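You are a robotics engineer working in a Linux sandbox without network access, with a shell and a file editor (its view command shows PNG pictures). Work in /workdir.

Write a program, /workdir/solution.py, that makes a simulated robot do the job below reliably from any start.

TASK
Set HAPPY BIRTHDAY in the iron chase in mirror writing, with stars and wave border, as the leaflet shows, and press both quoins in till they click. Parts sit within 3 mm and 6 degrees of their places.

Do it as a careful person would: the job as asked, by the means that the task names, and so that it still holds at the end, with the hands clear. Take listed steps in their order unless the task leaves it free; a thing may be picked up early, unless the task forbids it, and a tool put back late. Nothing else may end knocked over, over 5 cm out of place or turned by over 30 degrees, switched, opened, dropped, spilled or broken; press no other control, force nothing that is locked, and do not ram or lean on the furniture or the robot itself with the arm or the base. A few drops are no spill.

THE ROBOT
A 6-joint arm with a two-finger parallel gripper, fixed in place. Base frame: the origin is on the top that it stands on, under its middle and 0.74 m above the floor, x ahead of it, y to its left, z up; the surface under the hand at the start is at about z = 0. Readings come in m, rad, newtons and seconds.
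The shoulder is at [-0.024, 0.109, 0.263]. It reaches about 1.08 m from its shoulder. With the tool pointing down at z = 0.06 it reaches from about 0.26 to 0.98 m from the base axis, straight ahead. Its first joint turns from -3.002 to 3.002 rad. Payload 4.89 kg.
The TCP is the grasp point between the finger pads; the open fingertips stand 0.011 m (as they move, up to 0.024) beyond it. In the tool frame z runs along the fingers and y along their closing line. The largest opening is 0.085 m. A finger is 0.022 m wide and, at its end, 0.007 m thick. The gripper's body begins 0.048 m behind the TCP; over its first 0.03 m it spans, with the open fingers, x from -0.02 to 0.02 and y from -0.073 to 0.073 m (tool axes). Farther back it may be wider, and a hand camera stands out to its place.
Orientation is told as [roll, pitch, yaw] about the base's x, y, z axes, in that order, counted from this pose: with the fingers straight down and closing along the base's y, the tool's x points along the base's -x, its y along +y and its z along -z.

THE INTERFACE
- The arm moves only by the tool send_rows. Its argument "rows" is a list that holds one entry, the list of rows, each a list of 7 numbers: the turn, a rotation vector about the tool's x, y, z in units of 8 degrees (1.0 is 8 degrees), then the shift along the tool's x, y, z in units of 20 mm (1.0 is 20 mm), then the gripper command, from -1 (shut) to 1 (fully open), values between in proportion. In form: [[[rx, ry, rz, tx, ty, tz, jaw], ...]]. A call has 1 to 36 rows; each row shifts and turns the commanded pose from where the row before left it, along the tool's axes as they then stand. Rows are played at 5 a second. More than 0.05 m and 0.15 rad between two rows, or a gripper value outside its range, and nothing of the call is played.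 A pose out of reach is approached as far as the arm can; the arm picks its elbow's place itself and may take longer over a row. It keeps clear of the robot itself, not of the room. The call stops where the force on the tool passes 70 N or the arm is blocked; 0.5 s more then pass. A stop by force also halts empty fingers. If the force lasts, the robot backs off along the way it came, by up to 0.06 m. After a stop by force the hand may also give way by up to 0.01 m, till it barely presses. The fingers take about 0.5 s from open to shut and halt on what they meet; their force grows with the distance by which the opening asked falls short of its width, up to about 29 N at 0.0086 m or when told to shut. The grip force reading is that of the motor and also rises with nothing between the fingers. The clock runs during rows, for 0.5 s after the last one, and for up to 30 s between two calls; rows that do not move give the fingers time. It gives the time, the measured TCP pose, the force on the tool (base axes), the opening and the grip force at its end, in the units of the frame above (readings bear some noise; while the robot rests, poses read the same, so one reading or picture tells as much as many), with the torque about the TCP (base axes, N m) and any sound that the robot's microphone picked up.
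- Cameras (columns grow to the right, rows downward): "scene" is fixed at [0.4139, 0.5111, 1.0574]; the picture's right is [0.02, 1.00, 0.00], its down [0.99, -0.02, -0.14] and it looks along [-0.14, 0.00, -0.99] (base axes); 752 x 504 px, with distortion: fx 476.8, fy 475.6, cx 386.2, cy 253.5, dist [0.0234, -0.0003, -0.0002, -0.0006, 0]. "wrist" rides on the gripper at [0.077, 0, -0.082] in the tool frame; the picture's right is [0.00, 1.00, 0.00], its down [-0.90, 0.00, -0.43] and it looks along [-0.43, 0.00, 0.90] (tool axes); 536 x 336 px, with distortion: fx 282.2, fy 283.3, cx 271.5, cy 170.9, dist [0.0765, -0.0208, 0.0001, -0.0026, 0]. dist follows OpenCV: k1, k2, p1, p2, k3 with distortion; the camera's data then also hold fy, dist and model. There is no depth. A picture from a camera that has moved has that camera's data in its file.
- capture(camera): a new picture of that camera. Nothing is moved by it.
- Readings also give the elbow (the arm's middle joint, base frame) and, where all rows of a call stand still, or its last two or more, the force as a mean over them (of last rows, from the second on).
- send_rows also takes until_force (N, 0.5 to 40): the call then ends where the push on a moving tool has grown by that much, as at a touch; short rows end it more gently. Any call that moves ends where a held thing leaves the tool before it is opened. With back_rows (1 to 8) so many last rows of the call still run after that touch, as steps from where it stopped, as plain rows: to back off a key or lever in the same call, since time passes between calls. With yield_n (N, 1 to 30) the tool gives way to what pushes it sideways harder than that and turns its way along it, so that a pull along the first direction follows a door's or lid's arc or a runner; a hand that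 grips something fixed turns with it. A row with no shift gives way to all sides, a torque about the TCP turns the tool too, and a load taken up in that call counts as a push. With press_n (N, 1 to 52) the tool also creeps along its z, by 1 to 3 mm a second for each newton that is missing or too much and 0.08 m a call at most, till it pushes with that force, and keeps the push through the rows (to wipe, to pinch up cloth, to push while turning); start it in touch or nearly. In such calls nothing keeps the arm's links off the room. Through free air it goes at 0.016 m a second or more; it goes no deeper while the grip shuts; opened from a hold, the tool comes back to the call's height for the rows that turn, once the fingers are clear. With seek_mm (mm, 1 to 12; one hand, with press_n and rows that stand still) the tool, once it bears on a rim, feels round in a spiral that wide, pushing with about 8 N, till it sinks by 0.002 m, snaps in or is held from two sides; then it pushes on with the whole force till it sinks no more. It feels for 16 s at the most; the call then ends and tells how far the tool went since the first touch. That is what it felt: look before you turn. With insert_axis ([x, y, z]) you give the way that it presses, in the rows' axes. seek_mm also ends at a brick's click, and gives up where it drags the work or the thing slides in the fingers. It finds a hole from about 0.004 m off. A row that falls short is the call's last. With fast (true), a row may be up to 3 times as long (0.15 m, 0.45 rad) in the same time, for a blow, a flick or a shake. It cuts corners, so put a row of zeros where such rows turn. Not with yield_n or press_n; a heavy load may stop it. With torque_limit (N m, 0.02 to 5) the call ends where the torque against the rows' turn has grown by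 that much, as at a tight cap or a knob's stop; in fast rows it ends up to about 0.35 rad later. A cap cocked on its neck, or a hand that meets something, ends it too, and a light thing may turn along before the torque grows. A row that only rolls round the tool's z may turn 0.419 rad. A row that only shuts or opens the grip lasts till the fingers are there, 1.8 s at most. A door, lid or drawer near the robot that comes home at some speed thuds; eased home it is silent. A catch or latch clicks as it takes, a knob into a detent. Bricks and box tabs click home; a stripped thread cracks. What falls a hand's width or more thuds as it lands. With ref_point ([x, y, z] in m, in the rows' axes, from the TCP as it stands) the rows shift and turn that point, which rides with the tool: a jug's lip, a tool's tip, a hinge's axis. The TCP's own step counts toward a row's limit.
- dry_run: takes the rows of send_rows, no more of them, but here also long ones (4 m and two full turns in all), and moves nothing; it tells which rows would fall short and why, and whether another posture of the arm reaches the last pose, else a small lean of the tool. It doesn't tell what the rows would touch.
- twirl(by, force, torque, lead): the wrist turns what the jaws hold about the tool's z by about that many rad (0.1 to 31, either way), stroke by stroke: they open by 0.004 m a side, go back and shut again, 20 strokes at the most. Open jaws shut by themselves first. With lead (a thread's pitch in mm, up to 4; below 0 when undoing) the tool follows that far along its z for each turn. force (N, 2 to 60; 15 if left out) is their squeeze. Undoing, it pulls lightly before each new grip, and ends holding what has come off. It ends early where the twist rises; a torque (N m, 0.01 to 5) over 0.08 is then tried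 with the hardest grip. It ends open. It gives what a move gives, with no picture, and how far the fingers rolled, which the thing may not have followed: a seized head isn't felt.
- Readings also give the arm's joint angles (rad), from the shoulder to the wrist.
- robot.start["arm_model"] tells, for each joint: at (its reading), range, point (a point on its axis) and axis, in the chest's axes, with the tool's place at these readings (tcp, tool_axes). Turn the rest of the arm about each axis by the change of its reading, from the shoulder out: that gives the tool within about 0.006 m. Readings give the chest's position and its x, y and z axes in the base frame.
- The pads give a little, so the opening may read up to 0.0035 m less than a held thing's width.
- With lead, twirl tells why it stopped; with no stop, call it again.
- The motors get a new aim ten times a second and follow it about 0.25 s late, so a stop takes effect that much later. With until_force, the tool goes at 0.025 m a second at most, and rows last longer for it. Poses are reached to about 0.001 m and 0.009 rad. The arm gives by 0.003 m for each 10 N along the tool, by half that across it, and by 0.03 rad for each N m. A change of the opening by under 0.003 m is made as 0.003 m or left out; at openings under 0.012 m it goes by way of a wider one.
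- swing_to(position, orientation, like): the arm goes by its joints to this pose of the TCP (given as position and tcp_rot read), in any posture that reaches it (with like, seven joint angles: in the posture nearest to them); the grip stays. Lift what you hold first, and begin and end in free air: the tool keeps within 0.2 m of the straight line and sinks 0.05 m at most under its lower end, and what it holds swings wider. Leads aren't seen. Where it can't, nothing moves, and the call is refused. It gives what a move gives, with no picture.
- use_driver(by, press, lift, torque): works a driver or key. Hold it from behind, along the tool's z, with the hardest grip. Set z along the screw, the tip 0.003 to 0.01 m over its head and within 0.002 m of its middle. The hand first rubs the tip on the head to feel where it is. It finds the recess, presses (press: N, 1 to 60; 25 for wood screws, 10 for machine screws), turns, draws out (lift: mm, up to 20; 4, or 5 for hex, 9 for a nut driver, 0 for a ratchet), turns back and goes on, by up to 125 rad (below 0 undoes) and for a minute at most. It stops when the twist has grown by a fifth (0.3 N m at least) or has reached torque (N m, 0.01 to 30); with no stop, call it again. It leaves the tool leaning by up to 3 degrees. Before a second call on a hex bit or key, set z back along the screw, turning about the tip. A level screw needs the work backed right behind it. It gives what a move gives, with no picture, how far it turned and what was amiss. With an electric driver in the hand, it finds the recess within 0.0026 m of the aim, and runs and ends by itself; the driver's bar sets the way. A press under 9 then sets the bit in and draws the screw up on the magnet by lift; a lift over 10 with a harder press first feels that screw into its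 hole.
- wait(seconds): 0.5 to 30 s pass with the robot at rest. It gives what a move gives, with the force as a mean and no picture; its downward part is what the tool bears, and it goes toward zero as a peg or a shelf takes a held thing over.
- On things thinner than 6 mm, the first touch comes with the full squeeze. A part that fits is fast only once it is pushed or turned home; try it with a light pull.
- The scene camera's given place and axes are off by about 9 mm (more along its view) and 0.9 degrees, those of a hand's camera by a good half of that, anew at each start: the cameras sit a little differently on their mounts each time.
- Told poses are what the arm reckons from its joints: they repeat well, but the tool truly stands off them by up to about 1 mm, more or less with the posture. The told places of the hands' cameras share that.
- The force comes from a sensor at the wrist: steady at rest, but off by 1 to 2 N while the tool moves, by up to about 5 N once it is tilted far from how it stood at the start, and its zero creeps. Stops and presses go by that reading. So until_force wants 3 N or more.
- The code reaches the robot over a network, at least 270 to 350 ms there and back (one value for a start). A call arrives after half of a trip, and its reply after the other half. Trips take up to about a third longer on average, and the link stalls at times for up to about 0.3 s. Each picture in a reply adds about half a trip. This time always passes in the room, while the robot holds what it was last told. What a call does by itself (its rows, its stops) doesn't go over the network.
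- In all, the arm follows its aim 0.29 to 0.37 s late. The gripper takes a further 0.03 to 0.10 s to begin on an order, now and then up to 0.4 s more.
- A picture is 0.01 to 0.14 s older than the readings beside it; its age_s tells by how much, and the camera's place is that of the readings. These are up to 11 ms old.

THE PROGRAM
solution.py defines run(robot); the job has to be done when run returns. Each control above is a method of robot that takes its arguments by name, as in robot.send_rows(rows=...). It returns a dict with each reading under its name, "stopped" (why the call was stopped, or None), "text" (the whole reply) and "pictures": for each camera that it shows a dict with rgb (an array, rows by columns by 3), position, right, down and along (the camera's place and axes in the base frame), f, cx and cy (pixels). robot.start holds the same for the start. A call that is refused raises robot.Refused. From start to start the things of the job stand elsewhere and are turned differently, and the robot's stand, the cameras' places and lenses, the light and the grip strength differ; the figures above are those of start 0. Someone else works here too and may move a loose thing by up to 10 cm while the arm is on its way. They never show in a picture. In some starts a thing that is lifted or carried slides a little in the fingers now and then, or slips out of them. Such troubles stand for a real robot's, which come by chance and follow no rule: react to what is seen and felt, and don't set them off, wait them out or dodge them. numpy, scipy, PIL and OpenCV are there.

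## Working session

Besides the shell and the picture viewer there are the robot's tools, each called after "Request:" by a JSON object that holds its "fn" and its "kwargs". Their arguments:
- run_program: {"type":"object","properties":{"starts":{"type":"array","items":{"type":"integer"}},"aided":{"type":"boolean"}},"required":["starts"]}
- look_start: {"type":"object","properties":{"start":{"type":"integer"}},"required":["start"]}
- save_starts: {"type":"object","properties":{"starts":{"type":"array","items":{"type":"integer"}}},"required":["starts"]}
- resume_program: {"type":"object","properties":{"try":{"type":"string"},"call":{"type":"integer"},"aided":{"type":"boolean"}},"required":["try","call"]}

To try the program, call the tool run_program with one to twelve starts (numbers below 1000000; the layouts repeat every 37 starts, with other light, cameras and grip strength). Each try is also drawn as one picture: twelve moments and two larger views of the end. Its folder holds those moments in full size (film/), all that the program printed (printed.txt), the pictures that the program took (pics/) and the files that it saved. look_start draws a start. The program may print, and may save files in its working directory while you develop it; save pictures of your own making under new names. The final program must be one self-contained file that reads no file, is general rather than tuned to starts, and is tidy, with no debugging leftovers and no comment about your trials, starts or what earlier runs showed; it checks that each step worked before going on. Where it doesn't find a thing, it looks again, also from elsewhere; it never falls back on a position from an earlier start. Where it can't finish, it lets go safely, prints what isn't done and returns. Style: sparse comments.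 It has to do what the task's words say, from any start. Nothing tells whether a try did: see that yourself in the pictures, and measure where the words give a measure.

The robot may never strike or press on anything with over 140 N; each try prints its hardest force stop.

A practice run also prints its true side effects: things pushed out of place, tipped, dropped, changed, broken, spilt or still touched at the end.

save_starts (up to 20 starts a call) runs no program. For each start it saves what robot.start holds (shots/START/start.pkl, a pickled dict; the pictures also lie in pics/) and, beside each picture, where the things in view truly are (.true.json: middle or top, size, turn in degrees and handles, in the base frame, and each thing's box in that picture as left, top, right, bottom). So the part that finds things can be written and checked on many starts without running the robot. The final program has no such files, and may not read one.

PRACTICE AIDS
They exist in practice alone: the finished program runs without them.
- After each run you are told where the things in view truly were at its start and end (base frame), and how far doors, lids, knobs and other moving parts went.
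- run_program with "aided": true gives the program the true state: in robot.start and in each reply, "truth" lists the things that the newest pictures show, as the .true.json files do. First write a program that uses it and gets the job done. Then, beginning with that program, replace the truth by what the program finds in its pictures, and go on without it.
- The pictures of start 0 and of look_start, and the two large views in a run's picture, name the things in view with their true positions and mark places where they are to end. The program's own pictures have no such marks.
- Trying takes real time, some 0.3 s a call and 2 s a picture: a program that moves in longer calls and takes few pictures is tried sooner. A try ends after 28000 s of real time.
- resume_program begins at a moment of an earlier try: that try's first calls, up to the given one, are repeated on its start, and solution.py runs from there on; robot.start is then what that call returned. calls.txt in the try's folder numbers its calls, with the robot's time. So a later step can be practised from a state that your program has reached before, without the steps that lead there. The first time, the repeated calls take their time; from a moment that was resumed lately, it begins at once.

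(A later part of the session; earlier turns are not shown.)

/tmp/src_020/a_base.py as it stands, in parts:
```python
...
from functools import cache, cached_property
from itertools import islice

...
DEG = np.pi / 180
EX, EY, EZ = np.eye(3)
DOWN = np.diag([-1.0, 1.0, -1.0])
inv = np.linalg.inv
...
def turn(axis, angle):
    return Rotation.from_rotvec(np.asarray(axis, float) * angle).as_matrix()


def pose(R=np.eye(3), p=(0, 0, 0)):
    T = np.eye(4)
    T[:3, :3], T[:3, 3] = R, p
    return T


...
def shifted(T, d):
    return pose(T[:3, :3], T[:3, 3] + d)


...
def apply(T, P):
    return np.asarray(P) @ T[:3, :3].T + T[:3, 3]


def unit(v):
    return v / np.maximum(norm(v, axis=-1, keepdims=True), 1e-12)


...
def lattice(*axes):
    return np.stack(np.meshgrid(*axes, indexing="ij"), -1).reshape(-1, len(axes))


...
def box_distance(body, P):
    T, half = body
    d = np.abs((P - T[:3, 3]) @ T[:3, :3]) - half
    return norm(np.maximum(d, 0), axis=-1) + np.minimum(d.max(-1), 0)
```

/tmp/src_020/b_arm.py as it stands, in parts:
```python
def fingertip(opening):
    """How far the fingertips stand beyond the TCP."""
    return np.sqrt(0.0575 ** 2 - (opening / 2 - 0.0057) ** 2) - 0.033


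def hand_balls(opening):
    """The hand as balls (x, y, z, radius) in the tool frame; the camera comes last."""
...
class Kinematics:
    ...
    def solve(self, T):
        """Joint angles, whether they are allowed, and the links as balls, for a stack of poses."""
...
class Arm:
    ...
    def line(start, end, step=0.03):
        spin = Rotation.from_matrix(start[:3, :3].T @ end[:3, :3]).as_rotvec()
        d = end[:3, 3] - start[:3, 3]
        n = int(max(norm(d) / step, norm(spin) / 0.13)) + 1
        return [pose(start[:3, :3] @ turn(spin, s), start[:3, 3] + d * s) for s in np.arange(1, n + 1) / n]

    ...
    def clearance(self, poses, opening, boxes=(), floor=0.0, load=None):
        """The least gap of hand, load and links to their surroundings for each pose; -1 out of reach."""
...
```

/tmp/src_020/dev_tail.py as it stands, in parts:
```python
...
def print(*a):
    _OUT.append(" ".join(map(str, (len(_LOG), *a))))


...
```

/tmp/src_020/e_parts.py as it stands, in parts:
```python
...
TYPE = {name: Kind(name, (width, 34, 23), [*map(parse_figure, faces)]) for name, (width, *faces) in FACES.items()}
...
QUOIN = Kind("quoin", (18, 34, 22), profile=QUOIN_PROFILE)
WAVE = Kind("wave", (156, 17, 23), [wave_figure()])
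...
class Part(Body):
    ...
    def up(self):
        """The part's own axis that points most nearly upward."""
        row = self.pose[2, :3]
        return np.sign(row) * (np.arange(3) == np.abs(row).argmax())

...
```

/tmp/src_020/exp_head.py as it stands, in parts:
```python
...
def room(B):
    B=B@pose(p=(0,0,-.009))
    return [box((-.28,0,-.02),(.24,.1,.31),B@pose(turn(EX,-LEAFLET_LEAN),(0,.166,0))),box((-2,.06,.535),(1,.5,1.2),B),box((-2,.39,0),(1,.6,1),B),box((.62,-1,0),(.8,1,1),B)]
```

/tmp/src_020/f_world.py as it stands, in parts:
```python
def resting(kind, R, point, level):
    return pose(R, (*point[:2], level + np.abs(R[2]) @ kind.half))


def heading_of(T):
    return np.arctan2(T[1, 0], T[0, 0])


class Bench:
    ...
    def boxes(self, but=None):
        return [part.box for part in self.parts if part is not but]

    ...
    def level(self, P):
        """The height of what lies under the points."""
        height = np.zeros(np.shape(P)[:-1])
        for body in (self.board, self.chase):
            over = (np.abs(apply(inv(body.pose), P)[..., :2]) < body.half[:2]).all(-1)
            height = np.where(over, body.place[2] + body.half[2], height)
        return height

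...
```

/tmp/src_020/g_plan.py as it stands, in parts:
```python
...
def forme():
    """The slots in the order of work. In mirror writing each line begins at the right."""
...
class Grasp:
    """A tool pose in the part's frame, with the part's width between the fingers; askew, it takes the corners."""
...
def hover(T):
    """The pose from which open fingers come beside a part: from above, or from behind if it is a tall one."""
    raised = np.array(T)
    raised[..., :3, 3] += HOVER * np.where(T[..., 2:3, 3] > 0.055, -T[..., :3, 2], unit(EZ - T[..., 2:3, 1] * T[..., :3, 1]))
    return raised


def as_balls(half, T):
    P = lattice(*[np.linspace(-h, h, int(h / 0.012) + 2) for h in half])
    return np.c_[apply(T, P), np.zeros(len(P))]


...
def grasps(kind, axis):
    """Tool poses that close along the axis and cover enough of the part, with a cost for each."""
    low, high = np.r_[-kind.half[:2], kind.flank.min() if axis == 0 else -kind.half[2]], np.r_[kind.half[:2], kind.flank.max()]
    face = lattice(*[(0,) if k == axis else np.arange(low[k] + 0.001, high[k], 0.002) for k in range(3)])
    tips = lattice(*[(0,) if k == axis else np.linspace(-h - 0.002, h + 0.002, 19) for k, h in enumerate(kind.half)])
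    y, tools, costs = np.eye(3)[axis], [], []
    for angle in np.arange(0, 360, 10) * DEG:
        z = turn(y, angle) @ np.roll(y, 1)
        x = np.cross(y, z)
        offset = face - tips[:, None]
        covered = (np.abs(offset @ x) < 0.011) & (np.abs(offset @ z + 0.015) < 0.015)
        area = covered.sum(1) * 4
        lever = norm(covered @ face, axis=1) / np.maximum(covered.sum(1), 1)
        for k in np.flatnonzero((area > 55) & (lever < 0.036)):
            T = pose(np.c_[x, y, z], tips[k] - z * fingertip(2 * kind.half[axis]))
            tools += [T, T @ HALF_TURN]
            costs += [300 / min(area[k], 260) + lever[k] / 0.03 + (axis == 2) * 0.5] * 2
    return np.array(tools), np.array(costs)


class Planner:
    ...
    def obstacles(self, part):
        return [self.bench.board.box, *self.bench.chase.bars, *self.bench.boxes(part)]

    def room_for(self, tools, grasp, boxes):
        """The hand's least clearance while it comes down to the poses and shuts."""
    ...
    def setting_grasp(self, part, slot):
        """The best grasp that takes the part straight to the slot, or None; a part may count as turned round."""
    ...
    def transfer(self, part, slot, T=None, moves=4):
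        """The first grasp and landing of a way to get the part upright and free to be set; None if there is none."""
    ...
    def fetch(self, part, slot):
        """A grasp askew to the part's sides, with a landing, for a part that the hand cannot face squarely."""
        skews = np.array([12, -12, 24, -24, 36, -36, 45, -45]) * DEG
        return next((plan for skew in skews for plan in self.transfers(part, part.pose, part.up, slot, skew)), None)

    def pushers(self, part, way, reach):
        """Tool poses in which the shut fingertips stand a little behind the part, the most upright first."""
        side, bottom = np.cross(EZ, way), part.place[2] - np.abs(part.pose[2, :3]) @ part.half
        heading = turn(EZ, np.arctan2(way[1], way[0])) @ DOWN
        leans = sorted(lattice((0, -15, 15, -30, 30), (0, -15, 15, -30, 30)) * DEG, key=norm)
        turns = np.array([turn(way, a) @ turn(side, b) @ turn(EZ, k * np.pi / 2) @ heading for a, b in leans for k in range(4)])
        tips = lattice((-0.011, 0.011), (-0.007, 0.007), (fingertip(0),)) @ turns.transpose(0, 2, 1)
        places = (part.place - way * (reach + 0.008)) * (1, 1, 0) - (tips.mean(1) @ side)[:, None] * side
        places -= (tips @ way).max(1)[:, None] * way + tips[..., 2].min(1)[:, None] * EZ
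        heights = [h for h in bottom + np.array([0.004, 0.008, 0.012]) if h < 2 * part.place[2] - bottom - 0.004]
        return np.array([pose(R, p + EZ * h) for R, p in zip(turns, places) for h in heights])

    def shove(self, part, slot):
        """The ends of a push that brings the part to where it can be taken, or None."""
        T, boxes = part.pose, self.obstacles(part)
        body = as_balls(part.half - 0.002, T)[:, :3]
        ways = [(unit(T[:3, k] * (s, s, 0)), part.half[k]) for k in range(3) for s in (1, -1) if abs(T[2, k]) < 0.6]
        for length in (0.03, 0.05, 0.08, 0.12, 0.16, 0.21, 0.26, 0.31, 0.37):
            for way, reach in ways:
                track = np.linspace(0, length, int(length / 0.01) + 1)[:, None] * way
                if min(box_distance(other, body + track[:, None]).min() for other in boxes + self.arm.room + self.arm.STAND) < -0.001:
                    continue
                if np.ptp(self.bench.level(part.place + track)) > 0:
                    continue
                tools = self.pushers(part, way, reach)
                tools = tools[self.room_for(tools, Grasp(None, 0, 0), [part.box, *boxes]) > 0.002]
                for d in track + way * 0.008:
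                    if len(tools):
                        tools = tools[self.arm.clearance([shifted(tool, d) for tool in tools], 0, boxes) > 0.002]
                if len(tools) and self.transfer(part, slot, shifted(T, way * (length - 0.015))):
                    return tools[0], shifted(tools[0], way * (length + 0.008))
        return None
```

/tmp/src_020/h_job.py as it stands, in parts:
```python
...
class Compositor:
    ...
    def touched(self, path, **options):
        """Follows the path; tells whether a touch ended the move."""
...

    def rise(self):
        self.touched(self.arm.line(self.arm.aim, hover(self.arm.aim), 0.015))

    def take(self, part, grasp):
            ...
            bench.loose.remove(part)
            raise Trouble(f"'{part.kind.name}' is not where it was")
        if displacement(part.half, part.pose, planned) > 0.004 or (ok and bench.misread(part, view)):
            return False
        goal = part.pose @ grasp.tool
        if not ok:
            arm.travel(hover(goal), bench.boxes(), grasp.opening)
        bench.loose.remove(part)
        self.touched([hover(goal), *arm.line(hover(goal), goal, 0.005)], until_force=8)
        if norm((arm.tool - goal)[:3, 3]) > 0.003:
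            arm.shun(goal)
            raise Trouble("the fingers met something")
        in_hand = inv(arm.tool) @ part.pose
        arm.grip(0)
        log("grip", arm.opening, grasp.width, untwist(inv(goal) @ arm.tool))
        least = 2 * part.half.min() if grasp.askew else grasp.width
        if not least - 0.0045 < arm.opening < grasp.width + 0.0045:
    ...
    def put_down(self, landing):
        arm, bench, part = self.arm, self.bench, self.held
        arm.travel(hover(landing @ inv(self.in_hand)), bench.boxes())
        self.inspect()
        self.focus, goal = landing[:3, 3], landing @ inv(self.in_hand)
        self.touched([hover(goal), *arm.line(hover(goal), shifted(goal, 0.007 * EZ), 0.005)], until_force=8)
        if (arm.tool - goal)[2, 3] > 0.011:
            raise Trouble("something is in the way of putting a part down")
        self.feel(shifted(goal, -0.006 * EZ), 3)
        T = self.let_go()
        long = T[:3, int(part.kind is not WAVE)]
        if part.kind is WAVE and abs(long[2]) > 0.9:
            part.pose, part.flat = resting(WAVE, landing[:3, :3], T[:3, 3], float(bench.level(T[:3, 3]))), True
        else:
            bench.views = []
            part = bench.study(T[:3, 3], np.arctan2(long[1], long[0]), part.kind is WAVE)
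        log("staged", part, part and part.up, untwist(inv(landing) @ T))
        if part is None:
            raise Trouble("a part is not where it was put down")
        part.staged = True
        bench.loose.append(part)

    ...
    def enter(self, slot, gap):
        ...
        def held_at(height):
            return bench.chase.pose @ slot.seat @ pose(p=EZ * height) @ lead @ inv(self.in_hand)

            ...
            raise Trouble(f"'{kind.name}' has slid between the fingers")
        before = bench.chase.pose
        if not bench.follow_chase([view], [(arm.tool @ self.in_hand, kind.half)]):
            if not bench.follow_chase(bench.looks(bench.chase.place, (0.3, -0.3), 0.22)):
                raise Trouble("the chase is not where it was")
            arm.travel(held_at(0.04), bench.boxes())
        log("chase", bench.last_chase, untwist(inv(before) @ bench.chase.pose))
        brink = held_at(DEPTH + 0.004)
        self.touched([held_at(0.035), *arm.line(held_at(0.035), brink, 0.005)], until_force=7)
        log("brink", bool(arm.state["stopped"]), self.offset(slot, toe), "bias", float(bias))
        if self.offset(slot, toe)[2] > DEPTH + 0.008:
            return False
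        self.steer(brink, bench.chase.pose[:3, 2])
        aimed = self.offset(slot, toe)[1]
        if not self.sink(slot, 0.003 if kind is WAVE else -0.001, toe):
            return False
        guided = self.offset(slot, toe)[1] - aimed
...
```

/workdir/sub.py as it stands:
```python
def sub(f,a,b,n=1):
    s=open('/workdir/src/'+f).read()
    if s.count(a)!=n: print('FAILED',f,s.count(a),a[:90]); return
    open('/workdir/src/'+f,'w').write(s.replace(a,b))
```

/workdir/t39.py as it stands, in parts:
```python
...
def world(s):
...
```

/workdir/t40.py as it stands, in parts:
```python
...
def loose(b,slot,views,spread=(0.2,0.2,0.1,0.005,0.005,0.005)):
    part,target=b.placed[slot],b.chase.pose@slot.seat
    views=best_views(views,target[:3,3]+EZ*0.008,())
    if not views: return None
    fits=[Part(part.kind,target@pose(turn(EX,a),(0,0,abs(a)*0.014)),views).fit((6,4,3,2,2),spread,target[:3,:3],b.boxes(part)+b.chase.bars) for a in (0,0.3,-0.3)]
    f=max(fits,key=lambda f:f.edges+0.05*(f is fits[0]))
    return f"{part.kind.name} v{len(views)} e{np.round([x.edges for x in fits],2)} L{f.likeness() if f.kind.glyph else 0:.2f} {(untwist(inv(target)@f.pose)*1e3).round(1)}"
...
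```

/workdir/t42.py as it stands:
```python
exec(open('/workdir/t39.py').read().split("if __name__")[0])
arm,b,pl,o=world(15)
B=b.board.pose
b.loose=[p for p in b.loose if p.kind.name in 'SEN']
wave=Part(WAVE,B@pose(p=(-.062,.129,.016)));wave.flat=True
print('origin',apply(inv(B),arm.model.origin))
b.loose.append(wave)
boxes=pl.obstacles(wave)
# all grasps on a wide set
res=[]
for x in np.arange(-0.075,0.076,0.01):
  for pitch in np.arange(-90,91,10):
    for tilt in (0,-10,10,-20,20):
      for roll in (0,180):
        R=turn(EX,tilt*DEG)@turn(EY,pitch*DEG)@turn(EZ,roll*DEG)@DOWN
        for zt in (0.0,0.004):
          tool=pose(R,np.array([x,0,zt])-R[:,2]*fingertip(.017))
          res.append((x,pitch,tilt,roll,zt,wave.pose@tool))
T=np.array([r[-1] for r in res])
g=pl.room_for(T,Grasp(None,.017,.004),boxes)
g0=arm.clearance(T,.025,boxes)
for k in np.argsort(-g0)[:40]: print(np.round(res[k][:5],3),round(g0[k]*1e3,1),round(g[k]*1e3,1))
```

```bash
cd /workdir && export OMP_NUM_THREADS=1 && cat >> t42.py <<'E'
def parts_gap(T,op=.025):
    q,ok,links=arm.model.solve(T[None])
    if not ok[0]: return 'no',q[0]
    hb=hand_balls(op);P=np.vstack([apply(T,hb[:,:3]),links[0]]);r=np.r_[hb[:,3],arm.model.RADII]
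    out=[]
    for nm,bx in (('leaf',arm.room[0]),('shelf',arm.room[1]),('board',b.board.box),('chase',b.chase.box)):
        d=box_distance(bx,P)-r;k=d.argmin();out.append(f'{nm}:{d[k]*1e3:.0f}({"h%d"%k if k<len(hb) else "l%d"%(k-len(hb))})')
    return out,q[0].round(2)
for x in (-0.03,0,0.03):
  for pitch in (-75,-60,-45,-30,-15,0,15,30,45,60,75):
    for roll in (0,180):
        R=turn(EY,pitch*DEG)@turn(EZ,roll*DEG)@DOWN
        tool=pose(R,np.array([x,0,0.002])-R[:,2]*fingertip(.017))
        print(x,pitch,roll,*parts_gap(wave.pose@tool),round(arm.clearance([wave.pose@tool],.025,boxes)[0]*1e3))
E
python3 t42.py | tail -66
```

```text
-0.03 -75 0 no [-0.135  1.325  2.155  4.726  2.195  0.194] -1000
-0.03 -75 180 no [-0.135  1.325  2.155  4.726  2.195 -2.947] -1000
-0.03 -60 0 ['leaf:7(h59)', 'shelf:-2(l33)', 'board:-24(h136)', 'chase:77(h103)'] [-0.18  1.11  2.31  4.38  2.08  0.33] -24
-0.03 -60 180 ['leaf:7(h120)', 'shelf:-2(l33)', 'board:4(h0)', 'chase:77(h43)'] [-0.18  1.11  2.31  4.38  2.08 -2.81] -2
-0.03 -45 0 ['leaf:18(h59)', 'shelf:-84(l33)', 'board:6(h16)', 'chase:75(h103)'] [-0.25  0.88  2.38  3.97  1.94  0.4 ] -84
-0.03 -45 180 ['leaf:18(h120)', 'shelf:-84(l33)', 'board:6(h0)', 'chase:75(h43)'] [-0.25  0.88  2.38  3.97  1.94 -2.74] -84
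-0.03 -30 0 ['leaf:24(h57)', 'shelf:-86(l32)', 'board:8(h16)', 'chase:73(h106)'] [-0.32  0.67  2.36  3.51  1.8   0.41] -86
-0.03 -30 180 ['leaf:24(h118)', 'shelf:-86(l32)', 'board:8(h0)', 'chase:73(h46)'] [-0.32  0.67  2.36  3.51  1.8  -2.73] -86
-0.03 -15 0 ['leaf:28(h18)', 'shelf:-54(l32)', 'board:11(h16)', 'chase:71(h106)'] [-0.39  0.54  2.27  3.05  1.67  0.39] -54
-0.03 -15 180 ['leaf:28(h64)', 'shelf:-54(l32)', 'board:11(h0)', 'chase:71(h46)'] [-0.39  0.54  2.27  3.05  1.67 -2.75] -54
-0.03 0 0 ['leaf:29(h10)', 'shelf:-44(l32)', 'board:14(h0)', 'chase:68(h116)'] [-0.44  0.52  2.11  2.63  1.57  0.35] -44
-0.03 0 180 ['leaf:29(h72)', 'shelf:-44(l32)', 'board:14(h0)', 'chase:68(h55)'] [-0.44  0.52  2.11  2.63  1.57 -2.79] -44
-0.03 15 0 ['leaf:28(h2)', 'shelf:-50(l34)', 'board:11(h0)', 'chase:64(h116)'] [-0.48  0.58  1.93  2.25  1.49  0.3 ] -50
-0.03 15 180 ['leaf:28(h80)', 'shelf:-50(l34)', 'board:11(h78)', 'chase:64(h55)'] [-0.48  0.58  1.93  2.25  1.49 -2.85] -50
-0.03 30 0 ['leaf:24(h56)', 'shelf:-57(l33)', 'board:8(h0)', 'chase:59(h116)'] [-0.51  0.68  1.72  1.9   1.43  0.24] -57
-0.03 30 180 ['leaf:24(h119)', 'shelf:-57(l33)', 'board:8(h78)', 'chase:59(h55)'] [-0.51  0.68  1.72  1.9   1.43 -2.9 ] -57
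-0.03 45 0 ['leaf:18(h58)', 'shelf:-68(l33)', 'board:6(h0)', 'chase:50(h118)'] [-0.53  0.83  1.5   1.56  1.39  0.18] -68
-0.03 45 180 ['leaf:18(h121)', 'shelf:-68(l33)', 'board:6(h78)', 'chase:50(h57)'] [-0.53  0.83  1.5   1.56  1.39 -2.96] -68
-0.03 60 0 ['leaf:7(h58)', 'shelf:-40(l33)', 'board:4(h0)', 'chase:37(h120)'] [-0.55  1.    1.27  1.23  1.37  0.12] -40
-0.03 60 180 no [-0.548  0.998  1.27   1.233  1.366 -3.021] -1000
-0.03 75 0 ['leaf:-6(h58)', 'shelf:25(l33)', 'board:-11(h131)', 'chase:18(h120)'] [-0.56  1.18  1.03  0.91  1.35  0.06] -11
-0.03 75 180 no [-0.557  1.184  1.031  0.913  1.35  -3.081] -1000
0 -75 0 no [-0.19   1.31   2.116  4.684  2.144  0.174] -1000
0 -75 180 no [-0.19   1.31   2.116  4.684  2.144 -2.968] -1000
0 -60 0 ['leaf:7(h59)', 'shelf:-6(l33)', 'board:-24(h136)', 'chase:65(h116)'] [-0.23  1.1   2.26  4.34  2.04  0.3 ] -24
0 -60 180 ['leaf:7(h120)', 'shelf:-6(l33)', 'board:4(h0)', 'chase:65(h55)'] [-0.23  1.1   2.26  4.34  2.04 -2.84] -6
0 -45 0 ['leaf:18(h59)', 'shelf:-85(l33)', 'board:6(h16)', 'chase:65(h117)'] [-0.29  0.87  2.33  3.92  1.91  0.36] -85
0 -45 180 ['leaf:18(h120)', 'shelf:-85(l33)', 'board:6(h0)', 'chase:65(h54)'] [-0.29  0.87  2.33  3.92  1.91 -2.78] -85
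0 -30 0 ['leaf:24(h57)', 'shelf:-83(l32)', 'board:8(h16)', 'chase:65(h117)'] [-0.35  0.68  2.3   3.46  1.78  0.38] -83
0 -30 180 ['leaf:24(h118)', 'shelf:-83(l32)', 'board:8(h0)', 'chase:65(h54)'] [-0.35  0.68  2.3   3.46  1.78 -2.76] -83
0 -15 0 ['leaf:28(h18)', 'shelf:-57(l32)', 'board:11(h16)', 'chase:66(h109)'] [-0.41  0.57  2.2   3.01  1.67  0.36] -57
0 -15 180 ['leaf:28(h64)', 'shelf:-57(l32)', 'board:11(h0)', 'chase:66(h49)'] [-0.41  0.57  2.2   3.01  1.67 -2.78] -57
0 0 0 ['leaf:29(h10)', 'shelf:-48(l34)', 'board:14(h0)', 'chase:64(h109)'] [-0.46  0.56  2.04  2.6   1.57  0.33] -48
0 0 180 ['leaf:29(h72)', 'shelf:-48(l34)', 'board:14(h0)', 'chase:64(h49)'] [-0.46  0.56  2.04  2.6   1.57 -2.81] -48
0 15 0 ['leaf:28(h2)', 'shelf:-53(l32)', 'board:11(h0)', 'chase:60(h116)'] [-0.5   0.62  1.85  2.21  1.5   0.28] -53
0 15 180 ['leaf:28(h80)', 'shelf:-53(l32)', 'board:11(h78)', 'chase:60(h55)'] [-0.5   0.62  1.85  2.21  1.5  -2.86] -53
0 30 0 ['leaf:24(h56)', 'shelf:-62(l33)', 'board:8(h0)', 'chase:54(h116)'] [-0.52  0.73  1.63  1.85  1.44  0.23] -62
0 30 180 ['leaf:24(h119)', 'shelf:-62(l33)', 'board:8(h78)', 'chase:54(h55)'] [-0.52  0.73  1.63  1.85  1.44 -2.91] -62
0 45 0 ['leaf:18(h58)', 'shelf:-67(l33)', 'board:6(h0)', 'chase:46(h118)'] [-0.54  0.88  1.4   1.51  1.4   0.17] -67
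0 45 180 ['leaf:18(h121)', 'shelf:-67(l33)', 'board:6(h78)', 'chase:46(h57)'] [-0.54  0.88  1.4   1.51  1.4  -2.97] -67
0 60 0 ['leaf:7(h58)', 'shelf:-22(l33)', 'board:4(h0)', 'chase:34(h118)'] [-0.56  1.05  1.15  1.17  1.37  0.12] -22
0 60 180 no [-0.558  1.053  1.149  1.167  1.374 -3.026] -1000
0 75 0 ['leaf:-6(h58)', 'shelf:51(l33)', 'board:-11(h131)', 'chase:13(h120)'] [-0.57  1.25  0.88  0.83  1.36  0.06] -11
0 75 180 no [-0.566  1.251  0.882  0.83   1.359 -3.084] -1000
0.03 -75 0 ['leaf:-6(h59)', 'shelf:69(l33)', 'board:-46(l3)', 'chase:50(h119)'] [-0.24  1.3   2.07  4.64  2.1   0.16] -54
0.03 -75 180 ['leaf:-6(h120)', 'shelf:69(l33)', 'board:-46(l3)', 'chase:50(h56)'] [-0.24  1.3   2.07  4.64  2.1  -2.98] -54
0.03 -60 0 ['leaf:7(h59)', 'shelf:-10(l33)', 'board:-24(h136)', 'chase:52(h119)'] [-0.27  1.09  2.21  4.29  2.01  0.27] -24
0.03 -60 180 ['leaf:7(h120)', 'shelf:-10(l33)', 'board:4(h0)', 'chase:52(h56)'] [-0.27  1.09  2.21  4.29  2.01 -2.87] -10
0.03 -45 0 ['leaf:18(h59)', 'shelf:-85(l33)', 'board:6(h16)', 'chase:57(h117)'] [-0.33  0.87  2.27  3.88  1.89  0.34] -85
0.03 -45 180 ['leaf:18(h120)', 'shelf:-85(l33)', 'board:6(h0)', 'chase:57(h54)'] [-0.33  0.87  2.27  3.88  1.89 -2.81] -85
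0.03 -30 0 ['leaf:24(h57)', 'shelf:-80(l32)', 'board:8(h16)', 'chase:60(h117)'] [-0.38  0.69  2.24  3.42  1.77  0.35] -80
0.03 -30 180 ['leaf:24(h118)', 'shelf:-80(l32)', 'board:8(h0)', 'chase:60(h54)'] [-0.38  0.69  2.24  3.42  1.77 -2.79] -80
0.03 -15 0 ['leaf:28(h18)', 'shelf:-59(l32)', 'board:11(h16)', 'chase:61(h106)'] [-0.43  0.6   2.13  2.97  1.66  0.34] -59
0.03 -15 180 ['leaf:28(h64)', 'shelf:-59(l32)', 'board:11(h0)', 'chase:61(h46)'] [-0.43  0.6   2.13  2.97  1.66 -2.8 ] -59
0.03 0 0 ['leaf:29(h10)', 'shelf:-52(l34)', 'board:14(h0)', 'chase:59(h106)'] [-0.47  0.59  1.96  2.56  1.57  0.31] -52
0.03 0 180 ['leaf:29(h72)', 'shelf:-52(l34)', 'board:14(h0)', 'chase:59(h46)'] [-0.47  0.59  1.96  2.56  1.57 -2.83] -52
0.03 15 0 ['leaf:28(h2)', 'shelf:-55(l32)', 'board:11(h0)', 'chase:56(h116)'] [-0.51  0.66  1.76  2.17  1.5   0.27] -55
0.03 15 180 ['leaf:28(h80)', 'shelf:-55(l32)', 'board:11(h78)', 'chase:56(h55)'] [-0.51  0.66  1.76  2.17  1.5  -2.87] -55
0.03 30 0 ['leaf:24(h56)', 'shelf:-64(l35)', 'board:8(h0)', 'chase:50(h116)'] [-0.54  0.78  1.54  1.8   1.45  0.22] -64
0.03 30 180 ['leaf:24(h119)', 'shelf:-64(l35)', 'board:8(h78)', 'chase:50(h55)'] [-0.54  0.78  1.54  1.8   1.45 -2.92] -64
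0.03 45 0 ['leaf:18(h58)', 'shelf:-57(l33)', 'board:6(h0)', 'chase:43(h118)'] [-0.55  0.93  1.29  1.45  1.41  0.17] -57
0.03 45 180 ['leaf:18(h121)', 'shelf:-57(l33)', 'board:6(h78)', 'chase:43(h57)'] [-0.55  0.93  1.29  1.45  1.41 -2.98] -57
0.03 60 0 ['leaf:7(h58)', 'shelf:1(l33)', 'board:4(h0)', 'chase:30(h118)'] [-0.57  1.12  1.02  1.09  1.38  0.11] 1
0.03 60 180 no [-0.567  1.115  1.015  1.094  1.382 -3.031] -1000
0.03 75 0 ['leaf:-6(h58)', 'shelf:83(l33)', 'board:-11(h131)', 'chase:9(h120)'] [-0.57  1.33  0.7   0.73  1.37  0.06] -11
0.03 75 180 no [-0.574  1.332  0.704  0.732  1.367 -3.086] -1000
```

```bash
cd /workdir && cat t_plan2.py
```

```text
exec(open('/workdir/ex.py').read())
class R:pass
def world(s):
    st=pickle.load(open(f'shots/{s}/start.pkl','rb'));r=R();r.start=st;arm=Arm(r);b=Bench(arm);T={}
    for c in('scene','wrist'):
        for t in json.load(open(f'shots/{s}/pics/000_{c}.true.json'))['things']:T[(t['name'],tuple(t['centre']))]=t
    C=pickle.load(open('cal_b.pkl','rb'))
    b.board=Board(C[s][0]);L=Leaflet(b.board.pose);L.pose=pickle.load(open('cal_l.pkl','rb'))[s];L.edges=1;arm.room=room_boxes(b.board.pose,L)
    b.chase=Chase(C[s][1],[])
    for n,x,y in(('S',-.165,-.085),('N',.165,-.02),('E',.222,-.02)):b.loose.append(Part(TYPE[n],b.board.pose@pose(p=(x,y,.016))))
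    return arm,b,Planner(b)
def sample(b,rng):
    while 1:
        kind=[TYPE['I'],TYPE['D'],TYPE['*'],QUOIN,QUOIN,WAVE][rng.integers(6)]
        R=[np.eye(3),np.eye(3),turn(EY,np.pi/2),turn(EY,-np.pi/2),turn(EY,np.pi),turn(EX,np.pi/2)][rng.integers(6)] if kind is not WAVE else turn(EX,np.pi/2*rng.choice([0,0,1,3,2]))
        gap=rng.random()<.25
        p=apply(b.board.pose,(rng.uniform(-.4,.4),rng.uniform(.15,.17) if gap else rng.uniform(-.27,.18),0))
        a=heading_of(b.board.pose)+(rng.integers(4)*np.pi/2 if gap else rng.uniform(0,7))
        T=resting(kind,turn(EZ,a)@R,p,float(b.level(p)));P=apply(T,lattice(*[np.linspace(-h,h,int(h/.004)+2) for h in kind.half]))
        if b.level(p)>.02 or min(box_distance(x,P).min() for x in[b.board.box,b.chase.box,*b.boxes(),*b.arm.room,*b.arm.STAND])<-.0005:continue
        return Part(kind,T)
if __name__=='__main__':
  n=f=0;tt=[]
  for s in map(int,sys.argv[2:]):
    arm,b,pl=world(s);rng=np.random.default_rng(s)
    for i in range(int(sys.argv[1])):
        part=sample(b,rng);b.loose.append(part);t0=time.time()
        sl=[x for x in forme() if x.kind is part.kind][0];ok=(part.up[2]>0 and pl.setting_grasp(part,sl)) or pl.transfer(part,sl);how=''
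        if not ok and hasattr(pl,'shove'):how='shove' if pl.shove(part,sl) else 'STUCK'
        tt.append(time.time()-t0);n+=1
        if not ok:
            f+=1;q=inv(b.board.pose)@part.pose
            print(s,part.kind.name,'up',part.up.astype(int),'at',(q[:3,3]*1e3).round(),'long',round(np.degrees(np.arctan2(*q[1::-1,int(part.kind is not WAVE)])))%180,'reach',round(norm(part.place[:2]-arm.model.origin[:2]),2),'chase',round(box_distance(b.chase.box,part.place)*1e3),round(tt[-1],1),how)
        b.loose.remove(part)
  print(f,'of',n,np.percentile(tt,[50,90,100]))
```

```bash
cd /workdir && export OMP_NUM_THREADS=1
cat > t43.py <<'E'
exec(open('/workdir/t39.py').read().split("if __name__")[0])
def setup(s):
    arm,b,pl,o=world(s);b.loose=[]
    for n,x,y in(('S',-.165,-.085),('N',.165,-.02),('E',.222,-.02)):
        p=Part(TYPE[n],b.board.pose@pose(p=(x,y,.016)));p.flat=True;b.loose.append(p)
    return arm,b,pl,o
def sample(b,rng,xr=(-.38,.3),yr=(.06,.17)):
    while 1:
        kind=[TYPE['I'],TYPE['D'],TYPE['*'],QUOIN,QUOIN,WAVE][rng.integers(6)]
        R=[np.eye(3),np.eye(3),np.eye(3),turn(EY,np.pi/2),turn(EY,-np.pi/2),turn(EY,np.pi)][rng.integers(6)] if kind is not WAVE else turn(EX,np.pi/2*rng.choice([0,0,0,1,3]))
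        p=apply(b.board.pose,(rng.uniform(*xr),rng.uniform(*yr),0));gap=apply(inv(b.board.pose),p)[1]>.15
        a=heading_of(b.board.pose)+(rng.integers(4)*np.pi/2 if gap else rng.uniform(0,7))
        T=resting(kind,turn(EZ,a)@R,p,float(b.level(p)));P=apply(T,lattice(*[np.linspace(-h,h,int(h/.004)+2) for h in kind.half]))
        if b.level(p)>.02 or min(box_distance(x,P).min() for x in[b.board.box,b.chase.box,*b.boxes(),*b.arm.room,*b.arm.STAND])<-.0005:continue
        return Part(kind,T)
def solve(pl,part):
    sl=[x for x in forme() if x.kind is part.kind][0]
    if part.up[2]>0 and pl.setting_grasp(part,sl): return 'direct'
    return 'T' if pl.transfer(part,sl) else 'shove' if pl.shove(part,sl) else 'fetch' if pl.fetch(part,sl) else 'STUCK'
def show(b,part):
    q=inv(b.board.pose)@part.pose
    return f"{part.kind.name} up {part.up.astype(int)} at {(q[:3,3]*1e3).round()} long {round(np.degrees(np.arctan2(*q[1::-1,int(part.kind is not WAVE)])))%180} chase {round(box_distance(b.chase.box,part.place)*1e3)}"
if __name__=='__main__':
  from collections import Counter
  for s in map(int,sys.argv[2:]):
    arm,b,pl,o=setup(s);rng=np.random.default_rng(s);C=Counter();print('layout',s,(o*1e3).round(),'chase',(apply(inv(b.board.pose),b.chase.place)*1e3).round())
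    for i in range(int(sys.argv[1])):
        part=sample(b,rng);b.loose.append(part);t0=time.time()
        how=solve(pl,part);C[how]+=1
        if how not in('direct','T'):print(' ',show(b,part),how,round(time.time()-t0,1),flush=True)
        b.loose.remove(part)
    print(C)
E
(timeout 550 python3 t43.py 30 15 > o1.txt &  timeout 550 python3 t43.py 30 18 > o2.txt; wait); cat o1.txt o2.txt
```

```text
layout 15 [-561. -211.   -4.] chase [ 28. -53.  14.]
  * up [-1  0  0] at [-281.  139.   15.] long 49 chase 235 fetch 11.9
  quoin up [0 0 1] at [-244.   88.   16.] long 63 chase 181 shove 16.7
  wave up [0 0 1] at [-64. 128.  16.] long 11 chase 94 STUCK 3.3
  wave up [0 1 0] at [ 40. 161.   4.] long 0 chase 108 STUCK 3.7
  wave up [0 1 0] at [-124.   79.   13.] long 20 chase 70 shove 14.2
Counter({'T': 25, 'shove': 2, 'STUCK': 2, 'fetch': 1})
layout 18 [-561. -261.   -4.] chase [-16. -75.  12.]
Counter({'T': 22, 'direct': 8})
```

```bash
cd /workdir && export OMP_NUM_THREADS=1 && python3 - <<'E'
from sub import sub
sub('g_plan.py',"np.flatnonzero((area > 55) & (lever < 0.036))","np.flatnonzero((area > 55) & (lever < 0.068))")
sub('g_plan.py',"costs += [300 / min(area[k], 260) + lever[k] / 0.03 + (axis == 2) * 0.5] * 2","costs += [300 / min(area[k], 260) + lever[k] / 0.03 + 2 * (lever[k] > 0.036) + (axis == 2) * 0.5] * 2")
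sub('g_plan.py',"leans = sorted(lattice((0, -15, 15, -30, 30), (0, -15, 15, -30, 30)) * DEG, key=norm)","leans = sorted(lattice(*[(0, -15, 15, -30, 30, -45, 45, -60, 60, -67, 67)] * 2) * DEG, key=norm)")
E
cat > t44.py <<'E'
exec(open('/workdir/t43.py').read().split("if __name__=='__main__':\n  from")[0])
arm,b,pl,o=setup(15);B=b.board.pose
def trial(part,others=()):
    b.loose+= [part,*others];t0=time.time();how=solve(pl,part);extra=''
    sl=[x for x in forme() if x.kind is part.kind][0]
    if how in('T','fetch'):
        g,l=(pl.transfer if how=='T' else pl.fetch)(part,sl);extra=f'lean {-(part.pose@g.tool)[2,2]:.2f} tip {(apply(g.tool,EZ*fingertip(g.width))*1e3).round()} gap {pl.room_for((part.pose@g.tool)[None],g,pl.obstacles(part))[0]*1e3:.1f} to {(apply(inv(B),l[:3,3])*1e3).round()}'
    if how=='shove':
        s,e=pl.shove(part,sl);extra=f'z {(inv(B)@s)[:3,2]} way {(B[:3,:3].T@(e-s)[:3,3]*1e3).round()}'
    print(show(b,part),how,round(time.time()-t0,1),extra,flush=True)
    for p in [part,*others]: b.loose.remove(p)
def q(a): return Part(QUOIN,B@pose(turn(EZ,a*DEG)@turn(EY,-np.pi/2),(-.182,.1335,.0135)))
if sys.argv[1]=='w':
  for a in (0,5,-5,11):
    trial(Part(WAVE,B@pose(turn(EZ,a*DEG),(-.062,.129,.016))),[q(30)])
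  trial(Part(WAVE,B@pose(turn(EX,np.pi/2),(.04,.161,.004))))
  trial(Part(WAVE,B@pose(turn(EX,np.pi/2),(-.08,.161,.004))))
  trial(Part(WAVE,B@pose(turn(EX,np.pi/2),(-.08,.11,.013))))
else:
  for a in range(0,360,30): trial(q(a))
E
(timeout 550 python3 t44.py w > o1.txt 2>&1 &  timeout 550 python3 t44.py q > o2.txt 2>&1; wait); cat o1.txt o2.txt
```

```text
wave up [0 0 1] at [-62. 129.  16.] long 0 chase 95 T 11.6 lean 0.34 tip [27.  0.  9.] gap 1.7 to [  60. -240.    7.]
wave up [0 0 1] at [-62. 129.  16.] long 5 chase 95 shove 28.0 z [-0.062  0.704 -0.707] way [88.  8.  0.]
wave up [0 0 1] at [-62. 129.  16.] long 175 chase 95 T 12.8 lean 0.34 tip [27.  0.  8.] gap 4.7 to [  60. -240.    7.]
wave up [0 0 1] at [-62. 129.  16.] long 11 chase 95 shove 51.7 z [-0.135  0.694 -0.707] way [-214.  -42.    0.]
wave up [0 1 0] at [ 40. 161.   4.] long 0 chase 108 STUCK 34.7 
wave up [0 1 0] at [-80. 161.   4.] long 0 chase 129 STUCK 45.6 
wave up [0 1 0] at [-80. 110.  13.] long 0 chase 79 T 10.6 lean 0.34 tip [44.  9.  0.] gap 3.5 to [-120.   90.   82.]
quoin up [1 0 0] at [-182.  133.   13.] long 90 chase 150 T 19.1 lean 0.77 tip [2. 2. 0.] gap 4.4 to [-150.   60.   14.]
quoin up [1 0 0] at [-182.  133.   13.] long 120 chase 150 T 18.6 lean 0.64 tip [4. 8. 0.] gap 4.2 to [  30. -240.    5.]
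quoin up [1 0 0] at [-182.  133.   13.] long 150 chase 150 shove 27.4 z [ 0.117  0.721 -0.683] way [ 50. -29.   0.]
quoin up [1 0 0] at [-182.  133.   13.] long 0 chase 150 T 10.3 lean 0.50 tip [ 5.  0. -1.] gap 4.4 to [-150.   60.   16.]
quoin up [1 0 0] at [-182.  133.   13.] long 30 chase 150 T 7.8 lean 0.50 tip [ 5.  0. -1.] gap 4.4 to [-150.   60.   16.]
quoin up [1 0 0] at [-182.  133.   13.] long 60 chase 150 shove 45.3 z [ 0.117  0.721 -0.683] way [ 50. -29.   0.]
quoin up [1 0 0] at [-182.  133.   13.] long 90 chase 150 T 26.8 lean 0.77 tip [ 2. -2.  0.] gap 4.4 to [  30. -240.    5.]
quoin up [1 0 0] at [-182.  133.   13.] long 120 chase 150 T 23.5 lean 0.64 tip [ 4. -8.  0.] gap 4.2 to [  30. -240.    5.]
quoin up [1 0 0] at [-182.  133.   13.] long 150 chase 150 shove 46.1 z [ 0.117  0.721 -0.683] way [ 50. -29.   0.]
quoin up [1 0 0] at [-182.  133.   13.] long 0 chase 150 T 24.0 lean 0.77 tip [2. 0. 3.] gap 4.1 to [  30. -240.    5.]
quoin up [1 0 0] at [-182.  133.   13.] long 30 chase 150 T 23.0 lean 0.64 tip [4. 0. 9.] gap 4.2 to [  30. -240.    5.]
quoin up [1 0 0] at [-182.  133.   13.] long 60 chase 150 shove 39.5 z [ 0.117  0.721 -0.683] way [ 50. -29.   0.]
```

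```bash
cd /workdir && export OMP_NUM_THREADS=1 && python3 - <<'E'
from sub import sub
sub('h_job.py','''    def rise(self):
''','''    def descend(self, above, goal, force):
        return self.touched(self.arm.line(self.arm.aim, above) + self.arm.line(above, goal, 0.005), until_force=force)

    def rise(self):
''')
sub('h_job.py',"self.touched([hover(goal), *arm.line(hover(goal), goal, 0.005)], until_force=8)","self.descend(hover(goal), goal, 8)")
sub('h_job.py',"self.touched([hover(goal), *arm.line(hover(goal), shifted(goal, 0.007 * EZ), 0.005)], until_force=8)","self.descend(hover(goal), shifted(goal, 0.007 * EZ), 8)")
sub('h_job.py',"self.touched([held_at(0.035), *arm.line(held_at(0.035), brink, 0.005)], until_force=7)","self.descend(held_at(0.035), brink, 7)")
s=open('src/g_plan.py').read()
i=s.index('    def shove(self')
s=s[:i]+'''    def strokes(self, part, way, reach):
        """Yields the free pushes along the way, the shortest first, as length, way and first pose of the tool."""
        boxes, body = self.obstacles(part), as_balls(part.half - 0.002, part.pose)[:, :3]
        tools = self.pushers(part, way, reach)
        tools = tools[self.room_for(tools, Grasp(None, 0, 0), [part.box, *boxes]) > 0.002]
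        for cm in range(38):
            d = way * cm / 100
            gap = min(box_distance(other, body + d).min() for other in boxes + self.arm.room + self.arm.STAND)
            if not len(tools) or gap < -0.001 or self.bench.level(part.place + d) != self.bench.level(part.place):
                return
            tools = tools[self.arm.clearance(pose(p=d + way * 0.008) @ tools, 0, boxes) > 0.002]
            if len(tools) and cm in (3, 5, 8, 12, 16, 21, 26, 31, 37):
                yield cm / 100, way, tools[0]

    def shove(self, part, slot):
        """The ends of a push that brings the part to where it can be taken, or None."""
        T = part.pose
        ways = [self.strokes(part, unit(T[:3, k] * (s, s, 0)), part.half[k]) for k in range(3) for s in (1, -1) if abs(T[2, k]) < 0.6]
        for length, way, tool in merge(*ways, key=lambda stroke: stroke[0]):
            if self.transfer(part, slot, shifted(T, way * (length - 0.015))):
                return tool, shifted(tool, way * (length + 0.008))
        return None


'''
open('src/g_plan.py','w').write(s)
sub('g_plan.py',"leans = sorted(lattice(*[(0, -15, 15, -30, 30, -45, 45, -60, 60, -67, 67)] * 2) * DEG, key=norm)","leans = sorted(lattice(*[np.arange(-60, 61, 15)] * 2) * DEG, key=norm)")
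sub('a_base.py',"from itertools import islice","from heapq import merge\nfrom itertools import islice")
E
tail -c 300 src/g_plan.py | cat -A | tail -5; git -C /workdir status 2>/dev/null | head -2
(timeout 550 python3 t44.py w > o1.txt 2>&1 &  timeout 550 python3 t44.py q > o2.txt 2>&1; wait); cat o1.txt o2.txt
```

```text
            if self.transfer(part, slot, shifted(T, way * (length - 0.015))):$
                return tool, shifted(tool, way * (length + 0.008))$
        return None$
$
$
wave up [0 0 1] at [-62. 129.  16.] long 0 chase 95 T 9.2 lean 0.34 tip [27.  0.  9.] gap 1.7 to [  60. -240.    7.]
wave up [0 0 1] at [-62. 129.  16.] long 5 chase 95 shove 25.6 z [-0.062  0.704 -0.707] way [88.  8.  0.]
wave up [0 0 1] at [-62. 129.  16.] long 175 chase 95 T 8.9 lean 0.34 tip [27.  0.  8.] gap 4.7 to [  60. -240.    7.]
wave up [0 0 1] at [-62. 129.  16.] long 11 chase 95 shove 37.5 z [-0.135  0.694 -0.707] way [-214.  -42.    0.]
wave up [0 1 0] at [ 40. 161.   4.] long 0 chase 108 STUCK 18.1 
wave up [0 1 0] at [-80. 161.   4.] long 0 chase 129 STUCK 20.3 
wave up [0 1 0] at [-80. 110.  13.] long 0 chase 79 T 6.8 lean 0.34 tip [44.  9.  0.] gap 3.5 to [-120.   90.   82.]
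quoin up [1 0 0] at [-182.  133.   13.] long 90 chase 150 T 20.2 lean 0.77 tip [2. 2. 0.] gap 4.4 to [-150.   60.   14.]
quoin up [1 0 0] at [-182.  133.   13.] long 120 chase 150 T 19.9 lean 0.64 tip [4. 8. 0.] gap 4.2 to [  30. -240.    5.]
quoin up [1 0 0] at [-182.  133.   13.] long 150 chase 150 shove 23.1 z [ 0.117  0.721 -0.683] way [ 50. -29.   0.]
quoin up [1 0 0] at [-182.  133.   13.] long 0 chase 150 T 6.4 lean 0.50 tip [ 5.  0. -1.] gap 4.4 to [-150.   60.   16.]
quoin up [1 0 0] at [-182.  133.   13.] long 30 chase 150 T 6.3 lean 0.50 tip [ 5.  0. -1.] gap 4.4 to [-150.   60.   16.]
quoin up [1 0 0] at [-182.  133.   13.] long 60 chase 150 shove 28.9 z [ 0.117  0.721 -0.683] way [ 50. -29.   0.]
quoin up [1 0 0] at [-182.  133.   13.] long 90 chase 150 T 15.6 lean 0.77 tip [ 2. -2.  0.] gap 4.4 to [  30. -240.    5.]
quoin up [1 0 0] at [-182.  133.   13.] long 120 chase 150 T 13.7 lean 0.64 tip [ 4. -8.  0.] gap 4.2 to [  30. -240.    5.]
quoin up [1 0 0] at [-182.  133.   13.] long 150 chase 150 shove 26.4 z [ 0.117  0.721 -0.683] way [ 50. -29.   0.]
quoin up [1 0 0] at [-182.  133.   13.] long 0 chase 150 T 16.6 lean 0.77 tip [2. 0. 3.] gap 4.1 to [  30. -240.    5.]
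quoin up [1 0 0] at [-182.  133.   13.] long 30 chase 150 T 16.2 lean 0.64 tip [4. 0. 9.] gap 4.2 to [  30. -240.    5.]
quoin up [1 0 0] at [-182.  133.   13.] long 60 chase 150 shove 35.9 z [ 0.117  0.721 -0.683] way [ 50. -29.   0.]
```

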